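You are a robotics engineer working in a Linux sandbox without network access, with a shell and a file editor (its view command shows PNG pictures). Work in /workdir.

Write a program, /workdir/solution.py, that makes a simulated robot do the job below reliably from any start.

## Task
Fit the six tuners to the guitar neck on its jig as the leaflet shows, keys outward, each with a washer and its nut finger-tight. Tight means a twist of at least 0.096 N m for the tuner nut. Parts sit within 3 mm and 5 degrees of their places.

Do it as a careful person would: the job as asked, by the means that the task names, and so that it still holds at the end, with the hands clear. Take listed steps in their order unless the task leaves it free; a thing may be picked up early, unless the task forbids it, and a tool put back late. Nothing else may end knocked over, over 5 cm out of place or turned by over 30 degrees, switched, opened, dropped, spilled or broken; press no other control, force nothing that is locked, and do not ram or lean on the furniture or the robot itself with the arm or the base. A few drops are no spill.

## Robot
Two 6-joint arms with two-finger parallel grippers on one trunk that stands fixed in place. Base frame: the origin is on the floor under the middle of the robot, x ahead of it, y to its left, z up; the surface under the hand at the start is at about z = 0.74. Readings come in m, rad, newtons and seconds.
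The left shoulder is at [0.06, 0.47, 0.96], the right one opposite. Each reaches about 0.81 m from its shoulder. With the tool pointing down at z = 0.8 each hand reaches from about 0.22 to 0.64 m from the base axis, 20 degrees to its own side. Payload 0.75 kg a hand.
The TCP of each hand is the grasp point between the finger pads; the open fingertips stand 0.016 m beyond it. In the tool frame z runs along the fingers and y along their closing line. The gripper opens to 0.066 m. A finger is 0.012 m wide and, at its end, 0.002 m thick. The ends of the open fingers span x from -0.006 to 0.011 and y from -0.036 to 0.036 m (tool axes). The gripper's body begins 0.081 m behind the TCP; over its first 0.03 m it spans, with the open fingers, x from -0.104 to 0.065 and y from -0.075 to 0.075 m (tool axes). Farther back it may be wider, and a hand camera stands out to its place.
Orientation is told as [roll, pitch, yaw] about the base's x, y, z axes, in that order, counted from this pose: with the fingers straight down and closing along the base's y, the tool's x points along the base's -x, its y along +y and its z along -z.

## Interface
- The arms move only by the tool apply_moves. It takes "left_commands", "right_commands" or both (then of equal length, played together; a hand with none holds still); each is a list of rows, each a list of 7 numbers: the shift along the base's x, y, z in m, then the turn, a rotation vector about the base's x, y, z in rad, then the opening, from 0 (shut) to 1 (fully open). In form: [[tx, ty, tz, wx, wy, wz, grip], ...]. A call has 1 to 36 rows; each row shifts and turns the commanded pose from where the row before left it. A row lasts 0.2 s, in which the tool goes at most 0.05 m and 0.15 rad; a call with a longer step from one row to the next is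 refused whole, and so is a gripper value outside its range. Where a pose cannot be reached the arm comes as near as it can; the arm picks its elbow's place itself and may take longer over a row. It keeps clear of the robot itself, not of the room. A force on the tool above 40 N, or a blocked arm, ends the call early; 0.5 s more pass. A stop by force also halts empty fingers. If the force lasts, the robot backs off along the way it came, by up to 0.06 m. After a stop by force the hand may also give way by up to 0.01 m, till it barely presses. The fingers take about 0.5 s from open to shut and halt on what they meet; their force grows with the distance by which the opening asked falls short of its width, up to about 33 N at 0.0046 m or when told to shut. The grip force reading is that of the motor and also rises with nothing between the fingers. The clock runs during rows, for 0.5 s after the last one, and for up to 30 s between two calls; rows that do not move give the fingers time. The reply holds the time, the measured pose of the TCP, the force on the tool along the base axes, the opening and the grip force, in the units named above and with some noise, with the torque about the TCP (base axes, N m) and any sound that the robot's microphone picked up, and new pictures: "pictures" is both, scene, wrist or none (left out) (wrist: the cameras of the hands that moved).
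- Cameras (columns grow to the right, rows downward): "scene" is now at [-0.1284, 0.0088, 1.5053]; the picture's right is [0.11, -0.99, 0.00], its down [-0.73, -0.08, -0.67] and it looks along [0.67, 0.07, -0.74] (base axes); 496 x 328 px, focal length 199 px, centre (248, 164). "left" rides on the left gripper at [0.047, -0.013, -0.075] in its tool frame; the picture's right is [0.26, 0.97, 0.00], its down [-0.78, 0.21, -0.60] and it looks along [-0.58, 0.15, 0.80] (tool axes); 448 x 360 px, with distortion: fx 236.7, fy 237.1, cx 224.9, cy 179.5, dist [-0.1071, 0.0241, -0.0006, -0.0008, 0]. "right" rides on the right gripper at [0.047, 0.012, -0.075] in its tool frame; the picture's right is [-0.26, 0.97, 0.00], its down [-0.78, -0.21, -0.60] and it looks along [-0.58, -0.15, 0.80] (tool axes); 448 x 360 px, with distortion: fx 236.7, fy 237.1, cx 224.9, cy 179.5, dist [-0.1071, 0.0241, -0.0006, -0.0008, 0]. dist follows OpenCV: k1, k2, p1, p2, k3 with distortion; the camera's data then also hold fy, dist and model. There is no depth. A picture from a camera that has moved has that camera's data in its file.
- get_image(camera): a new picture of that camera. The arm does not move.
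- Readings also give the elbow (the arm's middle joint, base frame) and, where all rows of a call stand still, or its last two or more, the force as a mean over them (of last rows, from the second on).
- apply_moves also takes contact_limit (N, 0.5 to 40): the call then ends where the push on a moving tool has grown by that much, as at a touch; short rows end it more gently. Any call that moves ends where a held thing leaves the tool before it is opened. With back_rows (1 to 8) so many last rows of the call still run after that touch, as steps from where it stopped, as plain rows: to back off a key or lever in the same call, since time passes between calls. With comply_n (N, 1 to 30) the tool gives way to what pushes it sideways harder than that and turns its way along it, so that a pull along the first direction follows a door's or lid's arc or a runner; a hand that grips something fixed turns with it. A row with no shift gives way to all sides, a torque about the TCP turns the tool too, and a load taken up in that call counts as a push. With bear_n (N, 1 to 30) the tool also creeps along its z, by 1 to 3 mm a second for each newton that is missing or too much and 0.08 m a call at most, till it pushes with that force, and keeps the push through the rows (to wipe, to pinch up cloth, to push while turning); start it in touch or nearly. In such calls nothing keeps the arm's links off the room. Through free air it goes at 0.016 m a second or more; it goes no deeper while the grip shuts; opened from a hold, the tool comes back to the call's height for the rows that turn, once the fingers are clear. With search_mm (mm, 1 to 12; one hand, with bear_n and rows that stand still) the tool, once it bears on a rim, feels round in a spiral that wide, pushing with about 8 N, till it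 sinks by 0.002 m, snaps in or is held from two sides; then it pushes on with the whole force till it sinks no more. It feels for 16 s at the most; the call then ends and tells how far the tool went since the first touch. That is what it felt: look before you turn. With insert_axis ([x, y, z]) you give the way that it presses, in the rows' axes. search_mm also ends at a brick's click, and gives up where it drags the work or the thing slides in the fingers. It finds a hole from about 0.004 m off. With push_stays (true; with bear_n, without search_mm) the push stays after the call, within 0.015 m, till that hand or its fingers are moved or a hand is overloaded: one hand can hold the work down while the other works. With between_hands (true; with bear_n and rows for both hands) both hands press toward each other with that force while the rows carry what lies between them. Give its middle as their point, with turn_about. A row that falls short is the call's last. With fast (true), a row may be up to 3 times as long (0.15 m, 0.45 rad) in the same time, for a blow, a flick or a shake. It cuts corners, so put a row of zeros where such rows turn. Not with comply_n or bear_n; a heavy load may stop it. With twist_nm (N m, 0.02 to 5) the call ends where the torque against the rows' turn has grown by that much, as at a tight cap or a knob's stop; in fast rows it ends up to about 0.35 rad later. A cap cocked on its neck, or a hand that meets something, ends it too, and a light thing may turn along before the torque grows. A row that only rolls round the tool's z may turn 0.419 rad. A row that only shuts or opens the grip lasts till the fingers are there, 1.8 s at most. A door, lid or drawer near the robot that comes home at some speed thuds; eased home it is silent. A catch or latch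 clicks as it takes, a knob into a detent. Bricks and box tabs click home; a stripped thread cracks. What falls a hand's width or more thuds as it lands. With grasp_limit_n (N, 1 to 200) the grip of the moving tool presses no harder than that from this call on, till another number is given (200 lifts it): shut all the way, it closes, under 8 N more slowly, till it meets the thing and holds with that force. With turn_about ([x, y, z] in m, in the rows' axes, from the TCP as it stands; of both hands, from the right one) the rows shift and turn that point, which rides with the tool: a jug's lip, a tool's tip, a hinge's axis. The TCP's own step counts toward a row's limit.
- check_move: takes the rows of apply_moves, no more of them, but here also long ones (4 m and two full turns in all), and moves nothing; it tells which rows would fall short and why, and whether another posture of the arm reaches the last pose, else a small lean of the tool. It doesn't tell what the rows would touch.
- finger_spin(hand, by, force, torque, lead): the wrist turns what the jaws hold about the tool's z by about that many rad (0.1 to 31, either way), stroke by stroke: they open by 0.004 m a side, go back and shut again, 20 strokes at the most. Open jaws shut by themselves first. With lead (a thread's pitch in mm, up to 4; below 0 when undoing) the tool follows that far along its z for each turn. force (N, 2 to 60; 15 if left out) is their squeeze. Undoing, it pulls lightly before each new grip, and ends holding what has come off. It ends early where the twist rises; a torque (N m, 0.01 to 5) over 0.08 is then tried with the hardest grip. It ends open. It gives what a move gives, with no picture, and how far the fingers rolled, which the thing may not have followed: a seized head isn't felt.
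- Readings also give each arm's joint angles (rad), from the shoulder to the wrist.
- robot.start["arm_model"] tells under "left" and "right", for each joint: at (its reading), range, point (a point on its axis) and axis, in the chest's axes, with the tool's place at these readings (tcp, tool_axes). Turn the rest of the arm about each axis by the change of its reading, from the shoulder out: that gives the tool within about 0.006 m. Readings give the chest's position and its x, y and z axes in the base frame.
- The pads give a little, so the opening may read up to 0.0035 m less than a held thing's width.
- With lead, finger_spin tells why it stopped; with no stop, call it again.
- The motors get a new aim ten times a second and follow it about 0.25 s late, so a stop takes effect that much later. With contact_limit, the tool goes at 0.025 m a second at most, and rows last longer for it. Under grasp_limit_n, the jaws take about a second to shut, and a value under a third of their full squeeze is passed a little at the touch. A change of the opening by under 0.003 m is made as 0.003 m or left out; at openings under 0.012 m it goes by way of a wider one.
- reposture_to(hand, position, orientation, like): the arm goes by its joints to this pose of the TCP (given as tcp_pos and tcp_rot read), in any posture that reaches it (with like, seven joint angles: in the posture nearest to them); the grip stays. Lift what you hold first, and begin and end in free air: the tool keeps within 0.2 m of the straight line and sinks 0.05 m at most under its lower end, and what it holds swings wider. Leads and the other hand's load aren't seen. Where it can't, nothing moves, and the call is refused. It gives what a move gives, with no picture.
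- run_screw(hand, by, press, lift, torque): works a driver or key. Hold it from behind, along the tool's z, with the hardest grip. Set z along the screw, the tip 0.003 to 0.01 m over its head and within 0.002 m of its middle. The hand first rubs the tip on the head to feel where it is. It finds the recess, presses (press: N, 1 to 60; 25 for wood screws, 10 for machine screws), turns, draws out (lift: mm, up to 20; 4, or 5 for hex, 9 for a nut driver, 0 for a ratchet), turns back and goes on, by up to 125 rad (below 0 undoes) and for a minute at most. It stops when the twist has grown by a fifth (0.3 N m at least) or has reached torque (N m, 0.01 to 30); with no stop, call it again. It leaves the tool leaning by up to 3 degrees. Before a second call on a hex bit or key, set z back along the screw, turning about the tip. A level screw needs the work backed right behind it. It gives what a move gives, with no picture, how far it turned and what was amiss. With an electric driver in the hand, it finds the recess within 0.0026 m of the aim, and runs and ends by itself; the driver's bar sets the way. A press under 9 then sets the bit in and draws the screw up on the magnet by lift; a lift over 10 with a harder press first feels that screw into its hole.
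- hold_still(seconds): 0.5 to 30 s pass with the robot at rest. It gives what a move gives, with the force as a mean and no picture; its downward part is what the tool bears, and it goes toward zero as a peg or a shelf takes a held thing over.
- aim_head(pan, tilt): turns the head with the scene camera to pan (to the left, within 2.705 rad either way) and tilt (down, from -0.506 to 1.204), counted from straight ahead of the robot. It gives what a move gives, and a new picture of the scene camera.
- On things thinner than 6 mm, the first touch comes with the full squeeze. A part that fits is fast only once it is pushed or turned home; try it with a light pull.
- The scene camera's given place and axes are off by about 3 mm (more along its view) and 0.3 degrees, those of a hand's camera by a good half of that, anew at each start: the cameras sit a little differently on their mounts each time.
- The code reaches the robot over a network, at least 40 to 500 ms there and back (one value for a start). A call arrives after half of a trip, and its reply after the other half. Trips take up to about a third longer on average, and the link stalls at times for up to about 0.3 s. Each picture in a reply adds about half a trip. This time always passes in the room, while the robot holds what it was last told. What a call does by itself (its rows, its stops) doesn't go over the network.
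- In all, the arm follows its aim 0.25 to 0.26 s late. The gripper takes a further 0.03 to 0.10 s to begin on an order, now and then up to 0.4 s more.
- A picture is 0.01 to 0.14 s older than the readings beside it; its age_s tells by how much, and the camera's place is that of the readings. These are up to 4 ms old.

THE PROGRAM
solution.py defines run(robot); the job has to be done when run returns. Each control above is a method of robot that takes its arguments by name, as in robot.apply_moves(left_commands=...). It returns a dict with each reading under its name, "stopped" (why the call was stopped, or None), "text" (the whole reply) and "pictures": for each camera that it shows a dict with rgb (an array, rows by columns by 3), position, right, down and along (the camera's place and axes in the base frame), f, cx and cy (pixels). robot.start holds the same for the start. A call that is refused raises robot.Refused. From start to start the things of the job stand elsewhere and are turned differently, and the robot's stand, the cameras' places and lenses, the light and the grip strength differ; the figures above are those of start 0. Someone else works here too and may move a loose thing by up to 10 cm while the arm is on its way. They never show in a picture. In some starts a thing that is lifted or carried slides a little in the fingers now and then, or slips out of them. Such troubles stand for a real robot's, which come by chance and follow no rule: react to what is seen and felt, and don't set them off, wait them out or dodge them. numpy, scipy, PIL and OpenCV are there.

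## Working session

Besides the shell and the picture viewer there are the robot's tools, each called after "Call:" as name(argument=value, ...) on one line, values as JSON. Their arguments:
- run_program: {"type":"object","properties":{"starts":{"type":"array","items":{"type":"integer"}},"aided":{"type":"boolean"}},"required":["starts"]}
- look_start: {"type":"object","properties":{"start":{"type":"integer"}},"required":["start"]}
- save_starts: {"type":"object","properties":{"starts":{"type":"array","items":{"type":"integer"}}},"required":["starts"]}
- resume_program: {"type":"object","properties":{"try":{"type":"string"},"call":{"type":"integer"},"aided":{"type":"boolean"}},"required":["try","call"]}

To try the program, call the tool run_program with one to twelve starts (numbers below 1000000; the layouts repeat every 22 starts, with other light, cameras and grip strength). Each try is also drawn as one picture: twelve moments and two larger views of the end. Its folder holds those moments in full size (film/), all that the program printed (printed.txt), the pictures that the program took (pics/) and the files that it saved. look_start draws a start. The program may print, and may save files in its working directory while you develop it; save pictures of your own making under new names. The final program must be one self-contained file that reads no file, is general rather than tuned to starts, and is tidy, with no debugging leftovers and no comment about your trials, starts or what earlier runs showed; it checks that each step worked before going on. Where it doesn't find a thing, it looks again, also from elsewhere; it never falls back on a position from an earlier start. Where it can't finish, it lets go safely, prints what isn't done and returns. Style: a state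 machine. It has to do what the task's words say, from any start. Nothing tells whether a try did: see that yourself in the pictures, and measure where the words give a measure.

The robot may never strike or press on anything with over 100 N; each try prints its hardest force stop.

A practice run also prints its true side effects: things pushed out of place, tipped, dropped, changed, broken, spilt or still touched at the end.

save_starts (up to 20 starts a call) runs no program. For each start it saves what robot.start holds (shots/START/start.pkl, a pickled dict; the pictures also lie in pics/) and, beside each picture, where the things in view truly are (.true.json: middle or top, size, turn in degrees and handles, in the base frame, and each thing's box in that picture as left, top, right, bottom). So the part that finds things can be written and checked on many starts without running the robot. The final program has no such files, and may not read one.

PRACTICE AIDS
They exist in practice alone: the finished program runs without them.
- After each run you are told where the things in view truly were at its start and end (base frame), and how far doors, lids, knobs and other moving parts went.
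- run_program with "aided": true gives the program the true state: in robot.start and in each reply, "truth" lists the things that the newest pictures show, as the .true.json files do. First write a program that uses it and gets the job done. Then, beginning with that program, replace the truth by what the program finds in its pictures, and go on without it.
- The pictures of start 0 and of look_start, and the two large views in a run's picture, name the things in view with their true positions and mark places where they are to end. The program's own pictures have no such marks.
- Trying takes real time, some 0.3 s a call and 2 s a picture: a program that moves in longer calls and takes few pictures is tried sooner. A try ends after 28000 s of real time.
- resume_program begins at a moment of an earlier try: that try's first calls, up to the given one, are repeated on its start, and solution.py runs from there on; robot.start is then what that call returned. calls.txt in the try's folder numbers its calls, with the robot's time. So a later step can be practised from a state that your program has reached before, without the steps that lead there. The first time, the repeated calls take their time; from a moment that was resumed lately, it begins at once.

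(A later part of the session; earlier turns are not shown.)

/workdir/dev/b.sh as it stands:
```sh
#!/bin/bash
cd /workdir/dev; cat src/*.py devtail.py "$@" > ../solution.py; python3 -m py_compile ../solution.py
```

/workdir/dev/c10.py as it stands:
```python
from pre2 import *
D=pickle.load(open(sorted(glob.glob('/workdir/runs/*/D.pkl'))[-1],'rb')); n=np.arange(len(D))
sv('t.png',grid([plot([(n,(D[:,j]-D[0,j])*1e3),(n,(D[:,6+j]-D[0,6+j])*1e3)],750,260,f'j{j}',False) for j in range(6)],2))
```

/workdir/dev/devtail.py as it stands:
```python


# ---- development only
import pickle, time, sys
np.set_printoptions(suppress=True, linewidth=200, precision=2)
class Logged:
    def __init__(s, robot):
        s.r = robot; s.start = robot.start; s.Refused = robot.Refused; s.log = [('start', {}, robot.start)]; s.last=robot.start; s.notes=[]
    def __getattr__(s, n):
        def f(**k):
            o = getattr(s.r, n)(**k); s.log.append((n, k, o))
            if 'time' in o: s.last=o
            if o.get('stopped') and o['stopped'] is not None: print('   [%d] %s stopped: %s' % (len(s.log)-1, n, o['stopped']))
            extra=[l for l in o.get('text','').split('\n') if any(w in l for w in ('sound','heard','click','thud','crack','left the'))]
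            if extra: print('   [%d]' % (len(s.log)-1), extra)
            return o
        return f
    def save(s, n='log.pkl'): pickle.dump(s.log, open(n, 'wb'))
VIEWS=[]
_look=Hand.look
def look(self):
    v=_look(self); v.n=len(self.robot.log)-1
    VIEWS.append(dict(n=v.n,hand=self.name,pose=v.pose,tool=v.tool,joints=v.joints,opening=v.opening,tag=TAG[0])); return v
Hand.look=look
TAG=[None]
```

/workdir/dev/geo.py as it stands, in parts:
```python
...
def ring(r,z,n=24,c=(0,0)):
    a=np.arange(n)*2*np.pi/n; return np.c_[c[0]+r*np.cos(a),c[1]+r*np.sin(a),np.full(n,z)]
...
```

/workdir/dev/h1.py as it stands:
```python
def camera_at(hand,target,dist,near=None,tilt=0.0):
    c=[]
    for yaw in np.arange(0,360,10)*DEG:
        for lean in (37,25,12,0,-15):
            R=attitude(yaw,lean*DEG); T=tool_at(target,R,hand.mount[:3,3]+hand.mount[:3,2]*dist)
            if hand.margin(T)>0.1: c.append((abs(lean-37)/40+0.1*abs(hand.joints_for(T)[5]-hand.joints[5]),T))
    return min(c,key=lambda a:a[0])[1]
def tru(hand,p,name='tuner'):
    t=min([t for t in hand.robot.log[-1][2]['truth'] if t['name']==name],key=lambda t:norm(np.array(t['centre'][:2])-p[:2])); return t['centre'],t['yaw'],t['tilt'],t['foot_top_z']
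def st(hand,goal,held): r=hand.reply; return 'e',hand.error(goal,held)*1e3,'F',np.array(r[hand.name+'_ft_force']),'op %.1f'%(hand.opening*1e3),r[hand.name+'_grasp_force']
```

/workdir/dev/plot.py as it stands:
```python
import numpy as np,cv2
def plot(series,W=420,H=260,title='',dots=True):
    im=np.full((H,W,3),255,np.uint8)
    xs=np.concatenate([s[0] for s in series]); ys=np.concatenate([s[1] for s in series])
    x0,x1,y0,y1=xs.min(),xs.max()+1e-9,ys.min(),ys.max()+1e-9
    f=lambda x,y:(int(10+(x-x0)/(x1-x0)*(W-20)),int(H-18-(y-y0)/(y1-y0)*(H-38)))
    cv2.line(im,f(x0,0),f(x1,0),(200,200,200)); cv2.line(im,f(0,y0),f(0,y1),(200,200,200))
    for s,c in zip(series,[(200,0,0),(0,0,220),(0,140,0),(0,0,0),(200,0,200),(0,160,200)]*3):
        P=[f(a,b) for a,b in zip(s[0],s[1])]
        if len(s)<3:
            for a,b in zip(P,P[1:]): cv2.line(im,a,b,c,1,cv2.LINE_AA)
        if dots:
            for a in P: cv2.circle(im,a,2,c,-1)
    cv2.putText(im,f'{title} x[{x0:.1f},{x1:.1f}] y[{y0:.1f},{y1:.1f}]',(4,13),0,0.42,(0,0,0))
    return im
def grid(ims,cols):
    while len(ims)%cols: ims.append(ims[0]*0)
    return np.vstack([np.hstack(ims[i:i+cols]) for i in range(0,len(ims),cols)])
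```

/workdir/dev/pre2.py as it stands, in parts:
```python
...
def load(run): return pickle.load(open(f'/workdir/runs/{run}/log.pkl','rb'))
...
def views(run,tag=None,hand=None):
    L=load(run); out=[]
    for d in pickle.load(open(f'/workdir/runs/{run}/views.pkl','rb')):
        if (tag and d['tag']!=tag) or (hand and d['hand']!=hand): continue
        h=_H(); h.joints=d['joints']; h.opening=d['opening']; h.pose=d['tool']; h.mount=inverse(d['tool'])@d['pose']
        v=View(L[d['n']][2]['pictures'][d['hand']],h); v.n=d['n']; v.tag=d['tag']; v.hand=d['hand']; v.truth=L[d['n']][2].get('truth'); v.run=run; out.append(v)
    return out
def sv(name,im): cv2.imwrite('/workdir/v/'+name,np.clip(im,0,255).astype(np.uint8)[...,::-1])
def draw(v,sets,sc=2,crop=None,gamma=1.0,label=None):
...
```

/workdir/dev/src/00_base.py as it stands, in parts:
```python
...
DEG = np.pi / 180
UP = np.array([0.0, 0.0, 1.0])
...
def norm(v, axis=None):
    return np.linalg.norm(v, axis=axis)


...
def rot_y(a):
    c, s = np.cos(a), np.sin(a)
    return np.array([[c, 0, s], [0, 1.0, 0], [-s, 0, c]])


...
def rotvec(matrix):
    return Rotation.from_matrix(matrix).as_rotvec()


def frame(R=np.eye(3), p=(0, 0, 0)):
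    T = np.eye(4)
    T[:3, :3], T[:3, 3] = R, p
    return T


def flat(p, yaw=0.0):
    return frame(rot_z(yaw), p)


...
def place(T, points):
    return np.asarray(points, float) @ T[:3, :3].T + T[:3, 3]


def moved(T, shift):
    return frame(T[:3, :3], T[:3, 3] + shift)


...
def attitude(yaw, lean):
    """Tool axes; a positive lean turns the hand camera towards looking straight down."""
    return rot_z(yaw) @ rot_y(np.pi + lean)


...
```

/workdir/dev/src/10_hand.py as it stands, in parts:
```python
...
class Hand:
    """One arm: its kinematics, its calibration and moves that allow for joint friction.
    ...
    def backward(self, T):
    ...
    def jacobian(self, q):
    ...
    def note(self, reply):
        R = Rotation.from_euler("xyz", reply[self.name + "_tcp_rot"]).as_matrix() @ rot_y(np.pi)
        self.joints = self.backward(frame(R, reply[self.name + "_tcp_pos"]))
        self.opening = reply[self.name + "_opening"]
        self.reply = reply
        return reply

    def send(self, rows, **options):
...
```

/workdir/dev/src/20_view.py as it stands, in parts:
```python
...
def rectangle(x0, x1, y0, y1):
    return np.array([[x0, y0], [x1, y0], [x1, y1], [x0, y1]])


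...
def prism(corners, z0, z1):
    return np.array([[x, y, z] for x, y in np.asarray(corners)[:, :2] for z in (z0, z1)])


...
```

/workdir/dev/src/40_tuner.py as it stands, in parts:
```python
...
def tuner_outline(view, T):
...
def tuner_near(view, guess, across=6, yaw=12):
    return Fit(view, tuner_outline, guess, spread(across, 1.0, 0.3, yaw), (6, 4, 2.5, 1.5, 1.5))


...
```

Call:
run_program(starts=[7], aided=true)

```text
start 7: the program ran to its end; ended at 297 s after 331 calls; force stops 0; side effects: none; picture: runs/016_start7/film.png
truly, at the start (base frame, m): guitar neck middle [0.248, 0.327, 0.754], turned -87.0 degrees; tuner middle [0.549, -0.098, 0.762], turned -51.0 degrees; fibre washer middle [0.427, -0.203, 0.761], turned -97.0 degrees; tuner middle [0.401, -0.385, 0.762], turned 83.0 degrees; fibre washer middle [0.461, -0.207, 0.761], turned -97.0 degrees; tuner middle [0.337, -0.317, 0.762], turned -59.0 degrees; fibre washer middle [0.495, -0.211, 0.761], turned -97.0 degrees; tuner middle [0.335, -0.176, 0.762], turned 41.0 degrees; fibre washer middle [0.423, -0.237, 0.761], turned -97.0 degrees; tuner middle [0.64, -0.169, 0.762], turned 9.0 degrees; fibre washer middle [0.457, -0.241, 0.761], turned -97.0 degrees; tuner middle [0.282, -0.406, 0.762], turned -30.0 degrees; tuner nut middle [0.419, -0.271, 0.763], turned -97.0 degrees; tuner nut middle [0.453, -0.275, 0.763], turned -97.0 degrees; tuner nut middle [0.487, -0.278, 0.763], turned -97.0 degrees; tuner nut middle [0.415, -0.304, 0.763], turned -97.0 degrees
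truly, at the end (base frame, m): guitar neck middle [0.248, 0.327, 0.754], turned -87.0 degrees; tuner middle [0.549, -0.098, 0.762], turned -51.0 degrees; tuner middle [0.401, -0.385, 0.762], turned 83.0 degrees; tuner middle [0.337, -0.317, 0.762], turned -59.0 degrees; tuner middle [0.335, -0.176, 0.762], turned 41.0 degrees; tuner middle [0.64, -0.169, 0.762], turned 9.0 degrees; tuner middle [0.282, -0.406, 0.762], turned -30.0 degrees; tuner nut middle [0.419, -0.271, 0.763], turned -97.0 degrees; tuner nut middle [0.415, -0.304, 0.763], turned -97.0 degrees; peg board middle [0.455, -0.258, 0.752], turned -97.0 degrees
```

```bash
cd /workdir/dev; python3 c10.py
```

```text
(no output)
```

View /workdir/v/t.png

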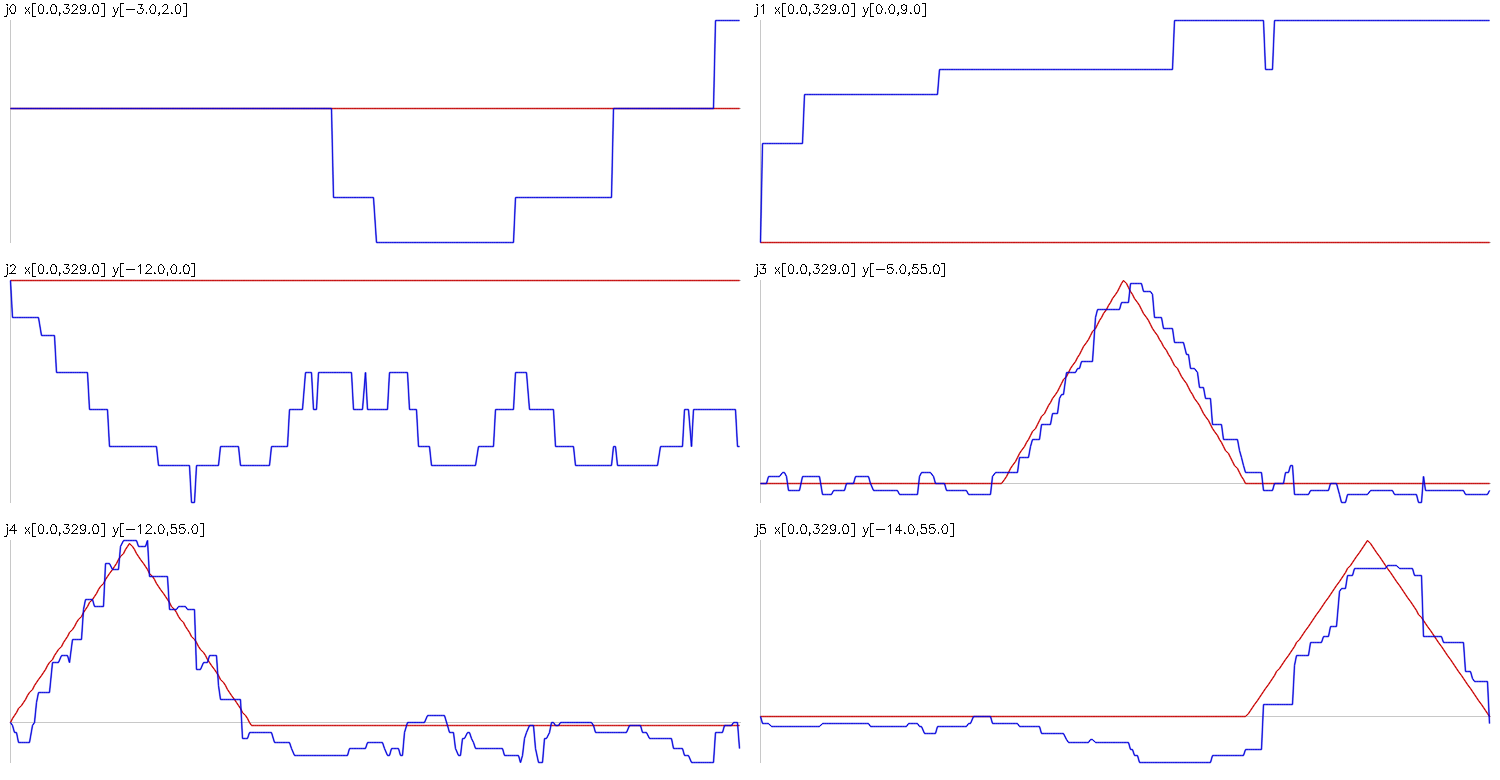

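```bash
cd /workdir/dev; cat > c12.py <<'E'
from pre2 import *
L=load('010_start12')
class R: start=L[0][2]
h=Hand(R,'right'); ims=[]
for g in (0,):
    E=[(k,o) for n,k,o in L if k.get('g')==g]; Q=[];F=[]
    for k,o in E: h.note(o); Q.append(h.joints); F.append(h.jacobian(h.joints)[:3].T@o['right_ft_force'])
    Q=np.array(Q);F=np.array(F); U=np.cumsum([k['right_commands'][0][:3] for k,o in E],0)
    T0=frame(attitude(0,0),[0.42,-0.1,0.83]); A=np.array([h.backward(moved(T0,u)) for u in U]); n=np.arange(len(Q))
    for j in (0,1,2,4):
        ims.append(plot([(n,(A[:,j]-A[0,j])*1e3),(n,(Q[:,j]-A[0,j])*1e3)],800,230,f'j{j}',True))
        ims.append(plot([((A-Q)[1:,j]*1e3,np.diff(Q[:,j])*1e3,0)],380,230,'dq vs aim-q'))
        ims.append(plot([((A-Q)[1:,j]*1e3,F[1:,j],0)],380,230,'tau vs aim-q'))
sv('t.png',np.vstack([np.hstack(ims[i:i+3]) for i in range(0,12,3)]))
E
python3 c12.py
```

```text
(no output)
```

View /workdir/v/t.png

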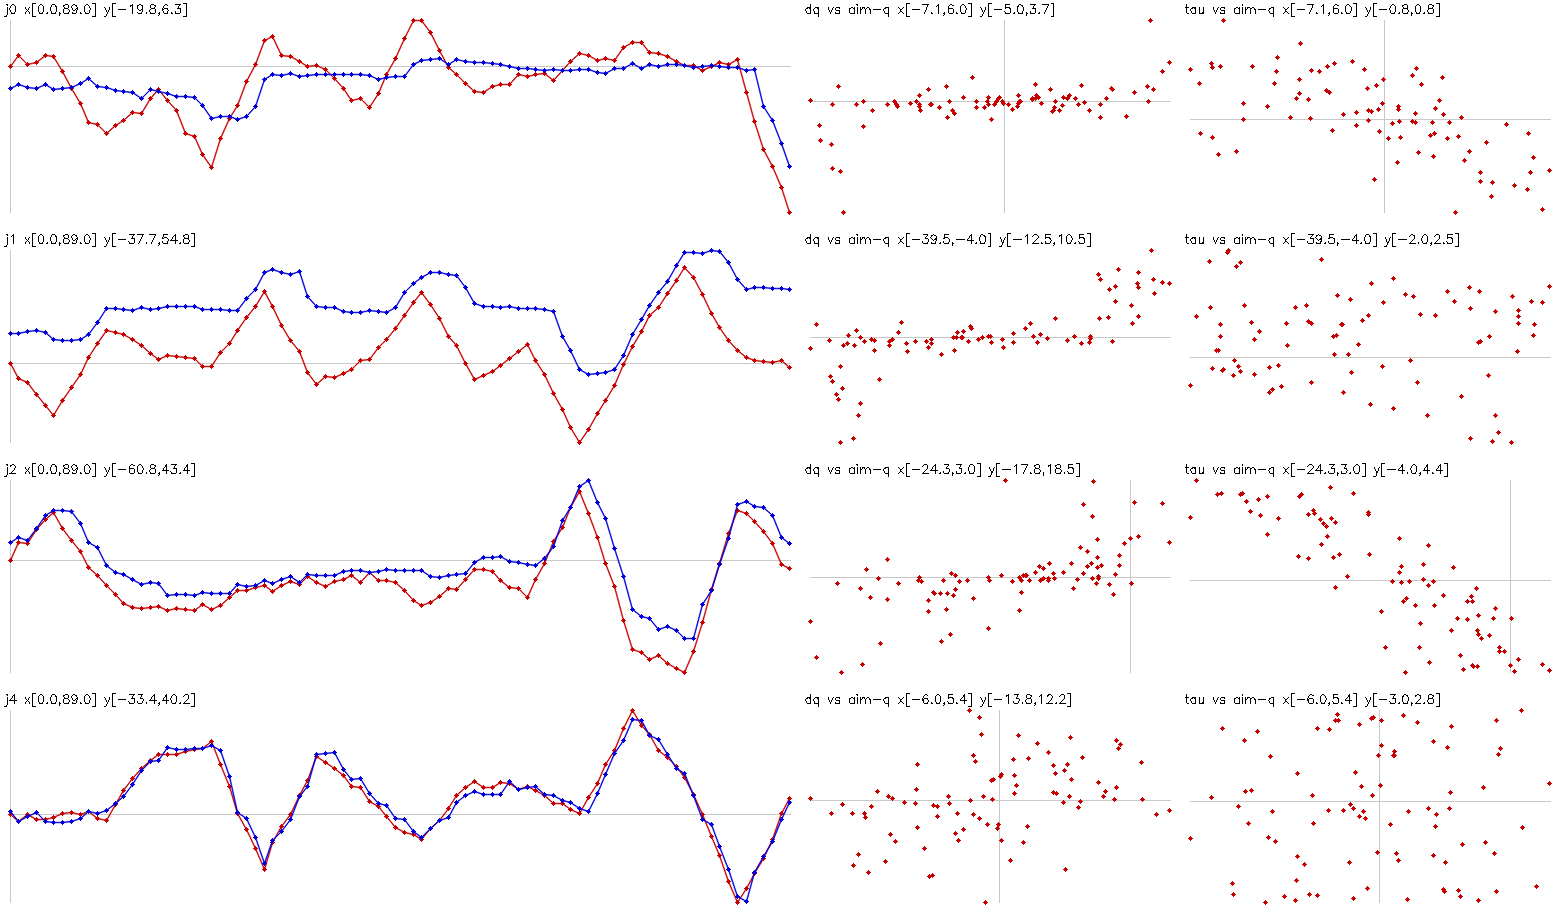

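```bash
cd /workdir/dev; cat > f3.py <<'E'
@dev
def run(robot):
    hand=Hand(robot,'right'); T=frame(attitude(0,-0.2),[0.55,-0.47,0.85])
    rpy=Rotation.from_matrix(T[:3,:3]@rot_y(np.pi).T).as_euler('xyz')
    hand.note(robot.reposture_to(hand='right',position=list(T[:3,3]),orientation=list(rpy)))
    D=[]; R=lambda x=0,z=0,wy=0,wz=0:[x,0,z,0,wy,wz,1]
    for f in (lambda s:[R(wy=1e-6)],lambda s:[R(wy=s*0.002)],lambda s:[R(wy=s*0.03)],lambda s:[R(x=s*0.005)],lambda s:[R(x=s*0.0005)],lambda s:[R(wy=0.03),R(wy=-0.03)],lambda s:[R(wz=s*0.03)],lambda s:[R(z=s*0.02)],lambda s:[R(x=-0.0005)],lambda s:[R(z=-0.0007)],lambda s:[R(wy=0.004)]):
        for i in range(30):
            r=hand.send(f((-1)**i)); D.append(np.r_[hand.joints,r['right_tcp_pos'],r['right_ft_force']])
    pickle.dump(np.array(D),open('D.pkl','wb'))
E
./b.sh e8.py h1.py f3.py; cat > c10.py <<'E'
from pre2 import *
D=pickle.load(open(sorted(glob.glob('/workdir/runs/*/D.pkl'))[-1],'rb')); n=np.arange(len(D))
sv('t.png',grid([plot([(n,(D[:,j]-D[0,j])*1e3,0)],1500,260,t) for j,t in ((1,'j1'),(2,'j2'),(4,'j4'))],1))
E
```

```text
(no output)
```

Call:
run_program(starts=[7], aided=true)

```text
start 7: the program ran to its end; ended at 302 s after 331 calls; force stops 0; side effects: none; picture: runs/017_start7/film.png
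truly, at the start (base frame, m): guitar neck middle [0.248, 0.327, 0.754], turned -87.0 degrees; tuner middle [0.549, -0.098, 0.762], turned -51.0 degrees; fibre washer middle [0.427, -0.203, 0.761], turned -97.0 degrees; tuner middle [0.401, -0.385, 0.762], turned 83.0 degrees; fibre washer middle [0.461, -0.207, 0.761], turned -97.0 degrees; tuner middle [0.337, -0.317, 0.762], turned -59.0 degrees; fibre washer middle [0.495, -0.211, 0.761], turned -97.0 degrees; tuner middle [0.335, -0.176, 0.762], turned 41.0 degrees; fibre washer middle [0.423, -0.237, 0.761], turned -97.0 degrees; tuner middle [0.64, -0.169, 0.762], turned 9.0 degrees; fibre washer middle [0.457, -0.241, 0.761], turned -97.0 degrees; tuner middle [0.282, -0.406, 0.762], turned -30.0 degrees; tuner nut middle [0.419, -0.271, 0.763], turned -97.0 degrees; tuner nut middle [0.453, -0.275, 0.763], turned -97.0 degrees; tuner nut middle [0.487, -0.278, 0.763], turned -97.0 degrees; tuner nut middle [0.415, -0.304, 0.763], turned -97.0 degrees
truly, at the end (base frame, m): guitar neck middle [0.248, 0.327, 0.754], turned -87.0 degrees; tuner middle [0.549, -0.098, 0.762], turned -51.0 degrees; tuner middle [0.401, -0.385, 0.762], turned 83.0 degrees; tuner middle [0.337, -0.317, 0.762], turned -59.0 degrees; tuner middle [0.335, -0.176, 0.762], turned 41.0 degrees; tuner middle [0.64, -0.169, 0.762], turned 9.0 degrees; tuner middle [0.282, -0.406, 0.762], turned -30.0 degrees; tuner nut middle [0.419, -0.271, 0.763], turned -97.0 degrees; tuner nut middle [0.415, -0.304, 0.763], turned -97.0 degrees; peg board middle [0.455, -0.258, 0.752], turned -97.0 degrees
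```

```bash
cd /workdir/dev; python3 c10.py
```

```text
(no output)
```

View /workdir/v/t.png

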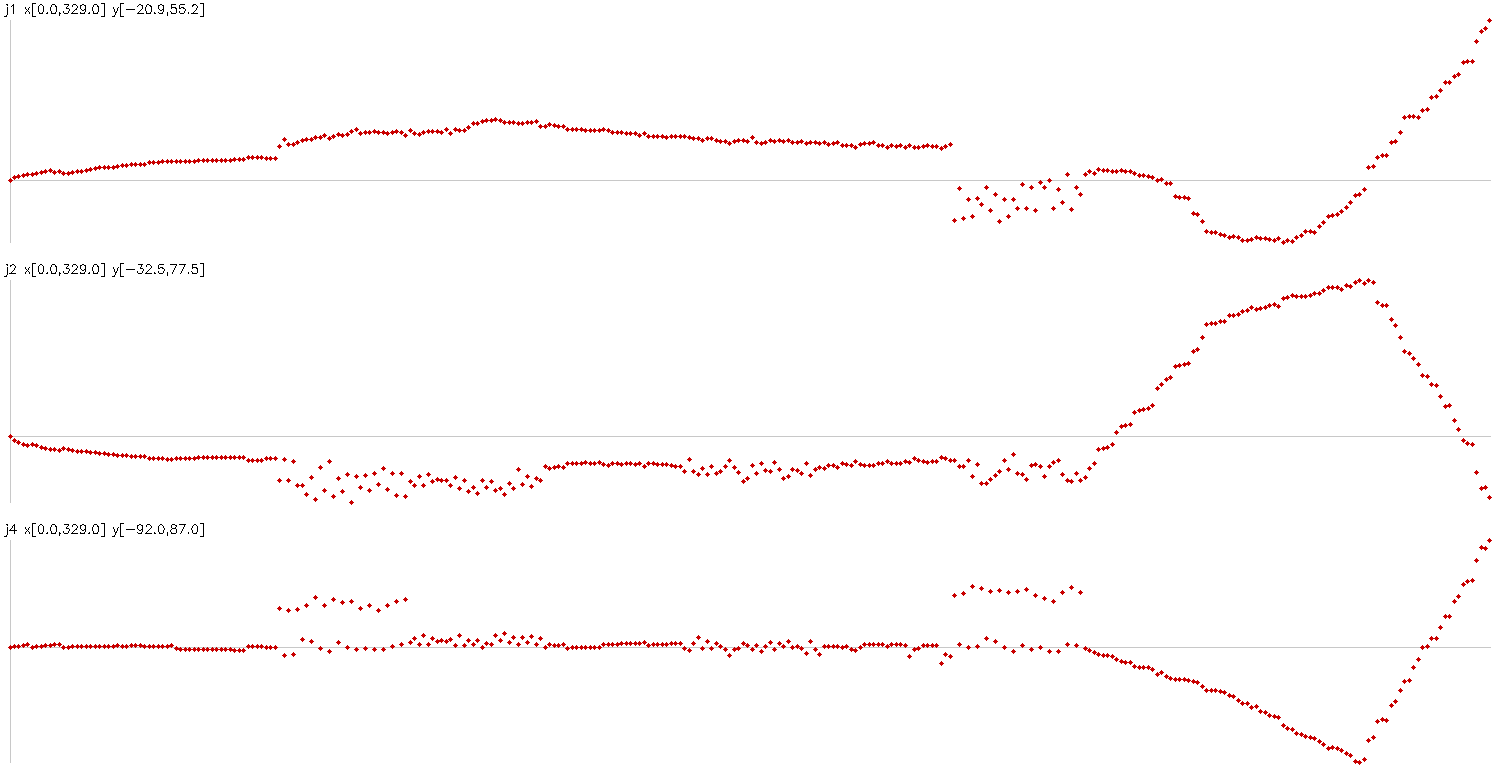

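```bash
cd /workdir/dev; cat > f3.py <<'E'
@dev
def run(robot):
    hand=Hand(robot,'right'); T=frame(attitude(-100*DEG,0),[0.42,-0.08,0.83]); rng=np.random.default_rng(0)
    rpy=Rotation.from_matrix(T[:3,:3]@rot_y(np.pi).T).as_euler('xyz')
    hand.note(robot.reposture_to(hand='right',position=list(T[:3,3]),orientation=list(rpy)))
    D=[]; c=np.zeros(3)
    for size in (0.0003,0.0006,0.0012,0.02):
        for i in range(70):
            new=rng.uniform(-1,1,3)*[0.004,0.004,0.008]; new=c+(new-c)*rng.choice([0.3,1]); d=new-c; c=new; n=min(int(norm(d)/size)+1,72)
            r=hand.send([[*d/n,0,0,0,1]]*n); D.append(np.r_[hand.backward(moved(T,c)),hand.joints,size])
    pickle.dump(np.array(D),open('D.pkl','wb'))
E
./b.sh e8.py h1.py f3.py; cat > c10.py <<'E'
from pre2 import *
D=pickle.load(open(sorted(glob.glob('/workdir/runs/*/D.pkl'))[-1],'rb')); ims=[]
for size in np.unique(D[:,12]):
    k=np.nonzero(D[:,12]==size)[0][1:]
    for j in (0,1,2,4): ims.append(plot([((D[k,j]-D[k-1,6+j])*1e3,(D[k,6+j]-D[k-1,6+j])*1e3,0)],380,250,f'{size*1e3:.1f} j{j}'))
sv('t.png',grid(ims,4))
E
```

```text
(no output)
```

Call:
run_program(starts=[7], aided=true)

```text
start 7: the program ran to its end; ended at 620 s after 286 calls; force stops 0; side effects: none; picture: runs/018_start7/film.png
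truly, at the start (base frame, m): guitar neck middle [0.248, 0.327, 0.754], turned -87.0 degrees; tuner middle [0.549, -0.098, 0.762], turned -51.0 degrees; fibre washer middle [0.427, -0.203, 0.761], turned -97.0 degrees; tuner middle [0.401, -0.385, 0.762], turned 83.0 degrees; fibre washer middle [0.461, -0.207, 0.761], turned -97.0 degrees; tuner middle [0.337, -0.317, 0.762], turned -59.0 degrees; fibre washer middle [0.495, -0.211, 0.761], turned -97.0 degrees; tuner middle [0.335, -0.176, 0.762], turned 41.0 degrees; fibre washer middle [0.423, -0.237, 0.761], turned -97.0 degrees; tuner middle [0.64, -0.169, 0.762], turned 9.0 degrees; fibre washer middle [0.457, -0.241, 0.761], turned -97.0 degrees; tuner middle [0.282, -0.406, 0.762], turned -30.0 degrees; tuner nut middle [0.419, -0.271, 0.763], turned -97.0 degrees; tuner nut middle [0.453, -0.275, 0.763], turned -97.0 degrees; tuner nut middle [0.487, -0.278, 0.763], turned -97.0 degrees; tuner nut middle [0.415, -0.304, 0.763], turned -97.0 degrees
truly, at the end (base frame, m): guitar neck middle [0.248, 0.327, 0.754], turned -87.0 degrees; tuner middle [0.549, -0.098, 0.762], turned -51.0 degrees; fibre washer middle [0.427, -0.203, 0.761], turned -97.0 degrees; tuner middle [0.401, -0.385, 0.762], turned 83.0 degrees; fibre washer middle [0.461, -0.207, 0.761], turned -97.0 degrees; tuner middle [0.337, -0.317, 0.762], turned -59.0 degrees; tuner middle [0.335, -0.176, 0.762], turned 41.0 degrees; fibre washer middle [0.423, -0.237, 0.761], turned -97.0 degrees; fibre washer middle [0.457, -0.241, 0.761], turned -97.0 degrees; tuner middle [0.282, -0.406, 0.762], turned -30.0 degrees; tuner nut middle [0.419, -0.271, 0.763], turned -97.0 degrees; tuner nut middle [0.453, -0.275, 0.763], turned -97.0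 degrees; tuner nut middle [0.487, -0.278, 0.763], turned -97.0 degrees; tuner nut middle [0.415, -0.304, 0.763], turned -97.0 degrees; tuner nut middle [0.449, -0.308, 0.763], turned -97.0 degrees; tuner nut middle [0.483, -0.312, 0.763], turned -97.0 degrees
```

```bash
cd /workdir/dev; python3 c10.py
```

```text
(no output)
```

View /workdir/v/t.png

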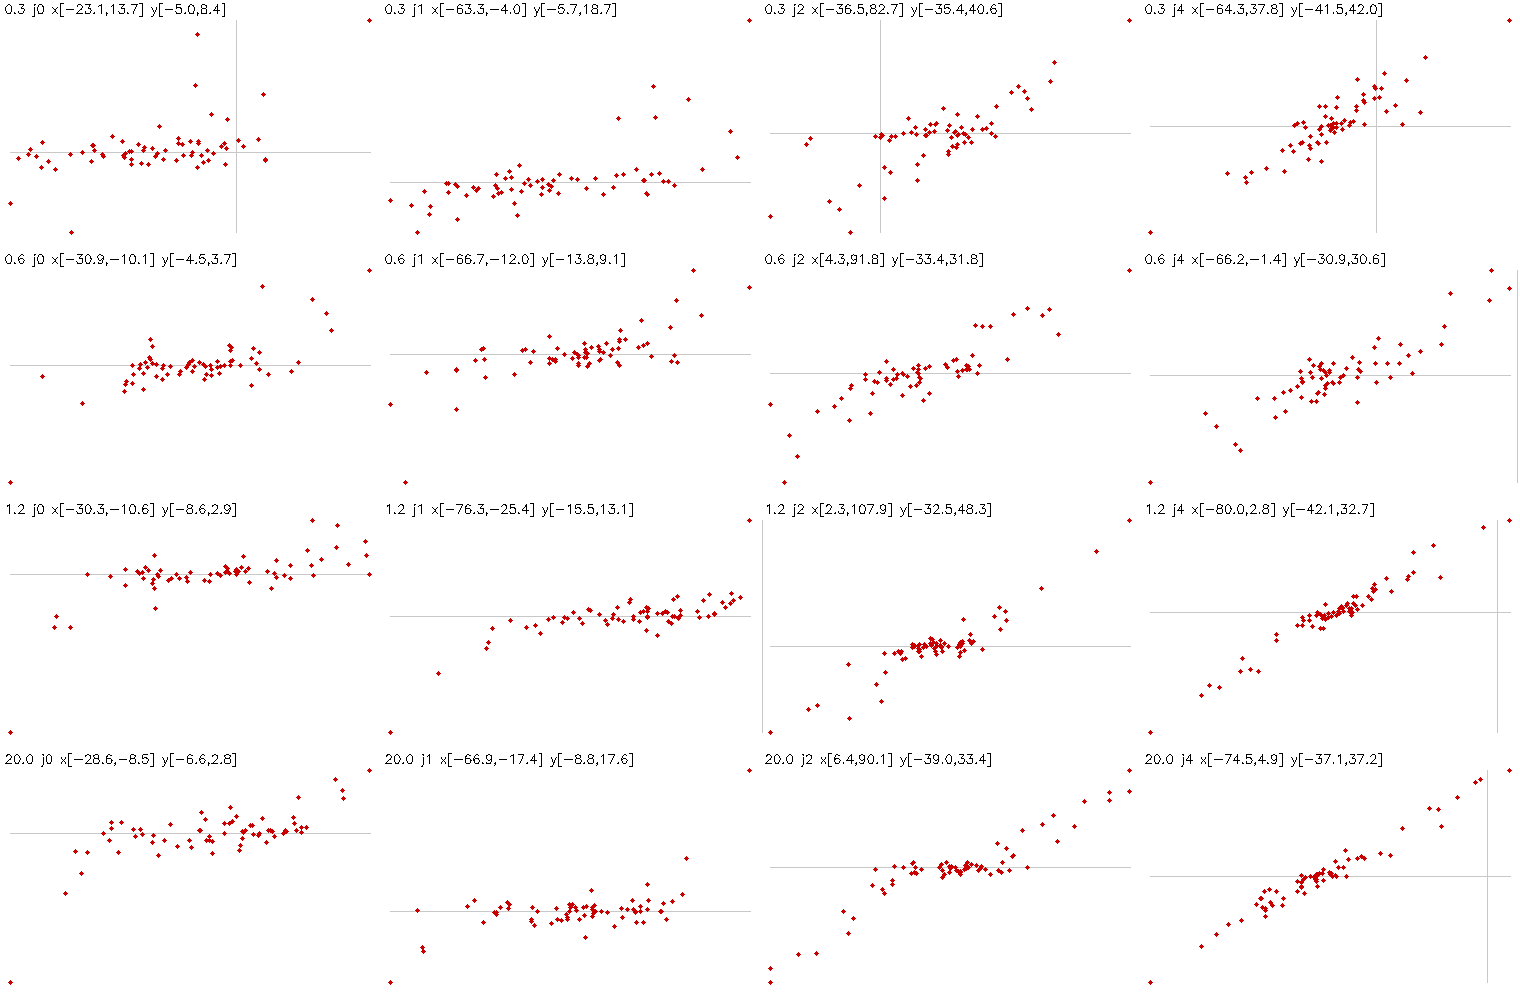

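```bash
cd /workdir/dev; cat > c13.py <<'E'
from pre2 import *
L=load('018_start7')
class R: start=L[0][2]
h=Hand(R,'right'); T=frame(attitude(-100*DEG,0),[0.42,-0.08,0.83])
E=L[2:]; P=np.array([o['right_tcp_pos'] for n,k,o in E]); n=np.arange(len(E))
C=np.cumsum([np.sum(np.array(k['right_commands'])[:,:3],0) for _,k,o in E],0)+T[:3,3]
print([ (i,l) for i,(n_,k,o) in enumerate(E) for l in o['text'].split('\n') if not l.startswith(('left','right','time','chest','head'))][:5])
W=np.array([rotvec(Rotation.from_euler('xyz',o['right_tcp_rot']).as_matrix()@rot_y(np.pi)@T[:3,:3].T) for _,k,o in E])
sv('t.png',grid([plot([(n,(C[:,j]-T[j,3])*1e3),(n,(P[:,j]-T[j,3])*1e3)],1000,200,'xyz'[j],False) for j in range(3)]+[plot([(n,W[:,j]*1e3) for j in range(3)],1000,200,'w',False)],1))
E
python3 c13.py
```

```text
[]
```

View /workdir/v/t.png

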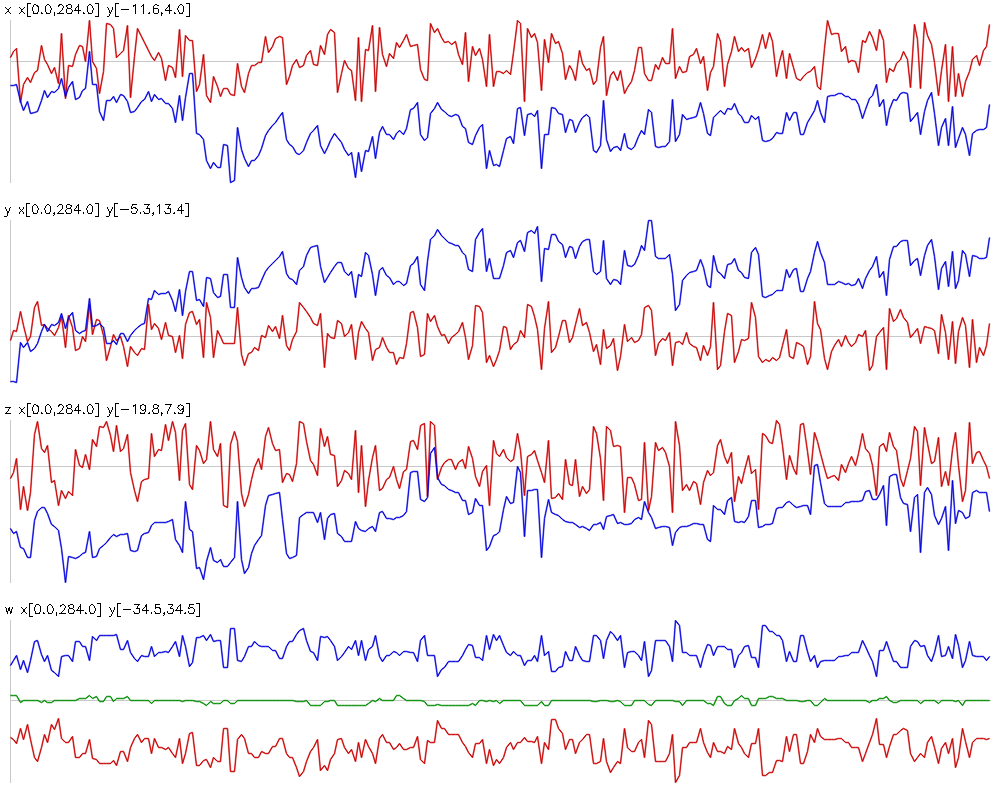

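```bash
cd /workdir/dev; cat > c14.py <<'E'
from pre2 import *
L=load('018_start7')
class R: start=L[0][2]
h=Hand(R,'right'); T=frame(attitude(-100*DEG,0),[0.42,-0.08,0.83])
E=L[2:]; P=np.array([o['right_tcp_pos'] for n,k,o in E])
rows=[np.array(k['right_commands'])[:,:3] for _,k,o in E]
def test(name,g):
    C=np.cumsum([g(r).sum(0) for r in rows],0)+T[:3,3]; d=(P-C)*1e3
    sm=np.array([d[i:i+12].mean(0) for i in range(0,len(d)-12,12)]); print(name,sm.std(0),d.std(0))
test('id',lambda r:r)
for q in (1e-5,5e-5,1e-4,2e-4,2.5e-4,0.05/127,5e-4,1e-3):
    test(f'round {q}',lambda r:np.round(r/q)*q); test(f'trunc {q}',lambda r:np.trunc(r/q)*q); test(f'dead {q}',lambda r:r*(abs(r)>q))
E
python3 c14.py
```

```text
id [1.59 3.21 3.18] [2.19 3.56 4.78]
round 1e-05 [1.46 3.26 3.11] [2.1  3.61 4.73]
trunc 1e-05 [1.87 2.98 3.25] [2.39 3.35 4.81]
dead 1e-05 [1.61 3.15 3.17] [2.2  3.51 4.78]
round 5e-05 [2.99 4.39 4.02] [3.36 4.66 5.42]
trunc 5e-05 [1.64 1.19 2.41] [2.17 1.91 4.16]
dead 5e-05 [2.32 1.98 3.37] [2.75 2.51 4.9 ]
round 0.0001 [0.66 0.5  1.87] [1.64 1.62 3.96]
trunc 0.0001 [2.91 2.13 3.35] [3.24 2.67 4.73]
dead 0.0001 [4.01 2.42 3.2 ] [4.27 2.96 4.8 ]
round 0.0002 [3.38 5.81 5.43] [3.76 6.12 6.45]
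trunc 0.0002 [3.08 4.05 4.34] [3.47 4.3  5.39]
dead 0.0002 [3.82 3.43 5.24] [4.17 3.76 6.31]
round 0.00025 [2.44 5.64 5.05] [3.08 5.88 6.29]
trunc 0.00025 [3.6  3.92 4.48] [3.97 4.22 5.57]
dead 0.00025 [3.22 2.76 3.66] [3.7  3.19 5.07]
round 0.00039370078740157485 [8.77 9.22 5.43] [8.97 9.38 6.79]
trunc 0.00039370078740157485 [5.32 3.77 4.72] [5.46 4.1  5.66]
dead 0.00039370078740157485 [6.44 5.37 4.78] [6.56 5.66 5.88]
round 0.0005 [7.25 6.94 8.89] [7.6  7.17 9.9 ]
trunc 0.0005 [ 3.19 10.55  8.9 ] [ 3.5  10.67  9.62]
dead 0.0005 [ 3.57 12.28  5.16] [ 3.88 12.48  6.2 ]
round 0.001 [ 6.1  20.31  8.14] [ 6.32 20.54  9.2 ]
trunc 0.001 [ 1.99  3.55 16.87] [ 2.44  3.85 17.43]
dead 0.001 [ 2.2   3.46 17.34] [ 2.6   3.75 17.89]
```

```bash
cd /workdir/dev; cat > c14.py <<'E'
from pre2 import *
L=load('018_start7')
class R: start=L[0][2]
h=Hand(R,'right'); T=frame(attitude(-100*DEG,0),[0.42,-0.08,0.83])
E=L[2:]; rows=[np.round(np.array(k['right_commands'])[:,:3],4) for _,k,o in E]
C=np.cumsum([r.sum(0) for r in rows],0); A=np.array([h.backward(moved(T,c)) for c in C]); Q=[]
for _,k,o in E: h.note(o); Q.append(h.joints)
Q=np.array(Q); ims=[]
for a,b in ((1,74),(76,144),(146,214),(216,284)):
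    k=np.arange(a,b)
    for j in (0,1,2,4): ims.append(plot([((A[k,j]-Q[k-1,j])*1e3,(Q[k,j]-Q[k-1,j])*1e3,0)],380,250,f'{a} j{j}'))
sv('t.png',grid(ims,4))
E
python3 c14.py
```

```text
(no output)
```

View /workdir/v/t.png

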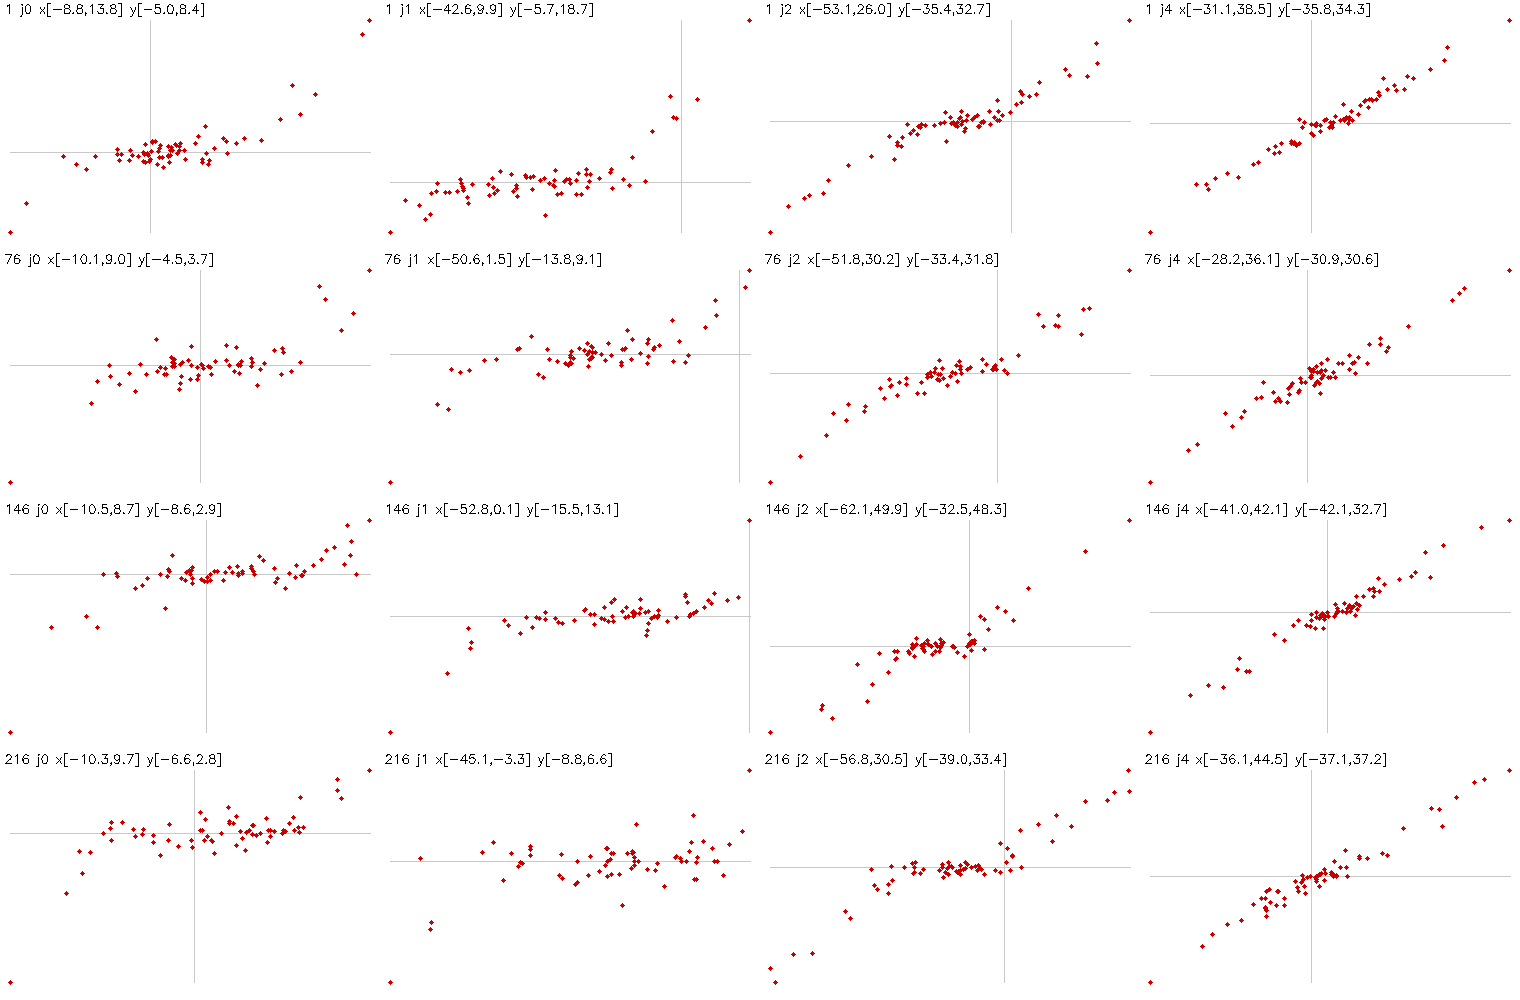

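```bash
cd /workdir/dev; cat > c15.py <<'E'
from geo import *
ims=[]
for R in('012_start7','014_start7'):
    for v in views(R,'held0'):
        tr=min([t for t in v.truth if t['name']=='tuner'],key=lambda t:norm(np.array(t['centre'])-v.tool[:3,3]))
        T=flat([*place(v.tool,[0.003,0,0.008])[:2],0.74],(tr['yaw']-90)*DEG); f=tuner_near(v,T,2,4); T=f.pose
        E=np.vstack([e.points for e in tuner_outline(v,T)])
        ims.append(draw(v,[place(T,E),place(T,np.vstack([ring(0.003,0.0433,12),ring(0.0049,0.033,16),ring(0.0045,0.0112,12),prism(rectangle(-.01,.01,-.011,.011),0,0)]))],4,(T[:3,3]+UP*0.02+T[:3,0]*0.01,66),gamma=0.7))
sv('t.png',grid([ims[i] for i in (1,4,5)],3))
E
python3 c15.py
```

```text
(no output)
```

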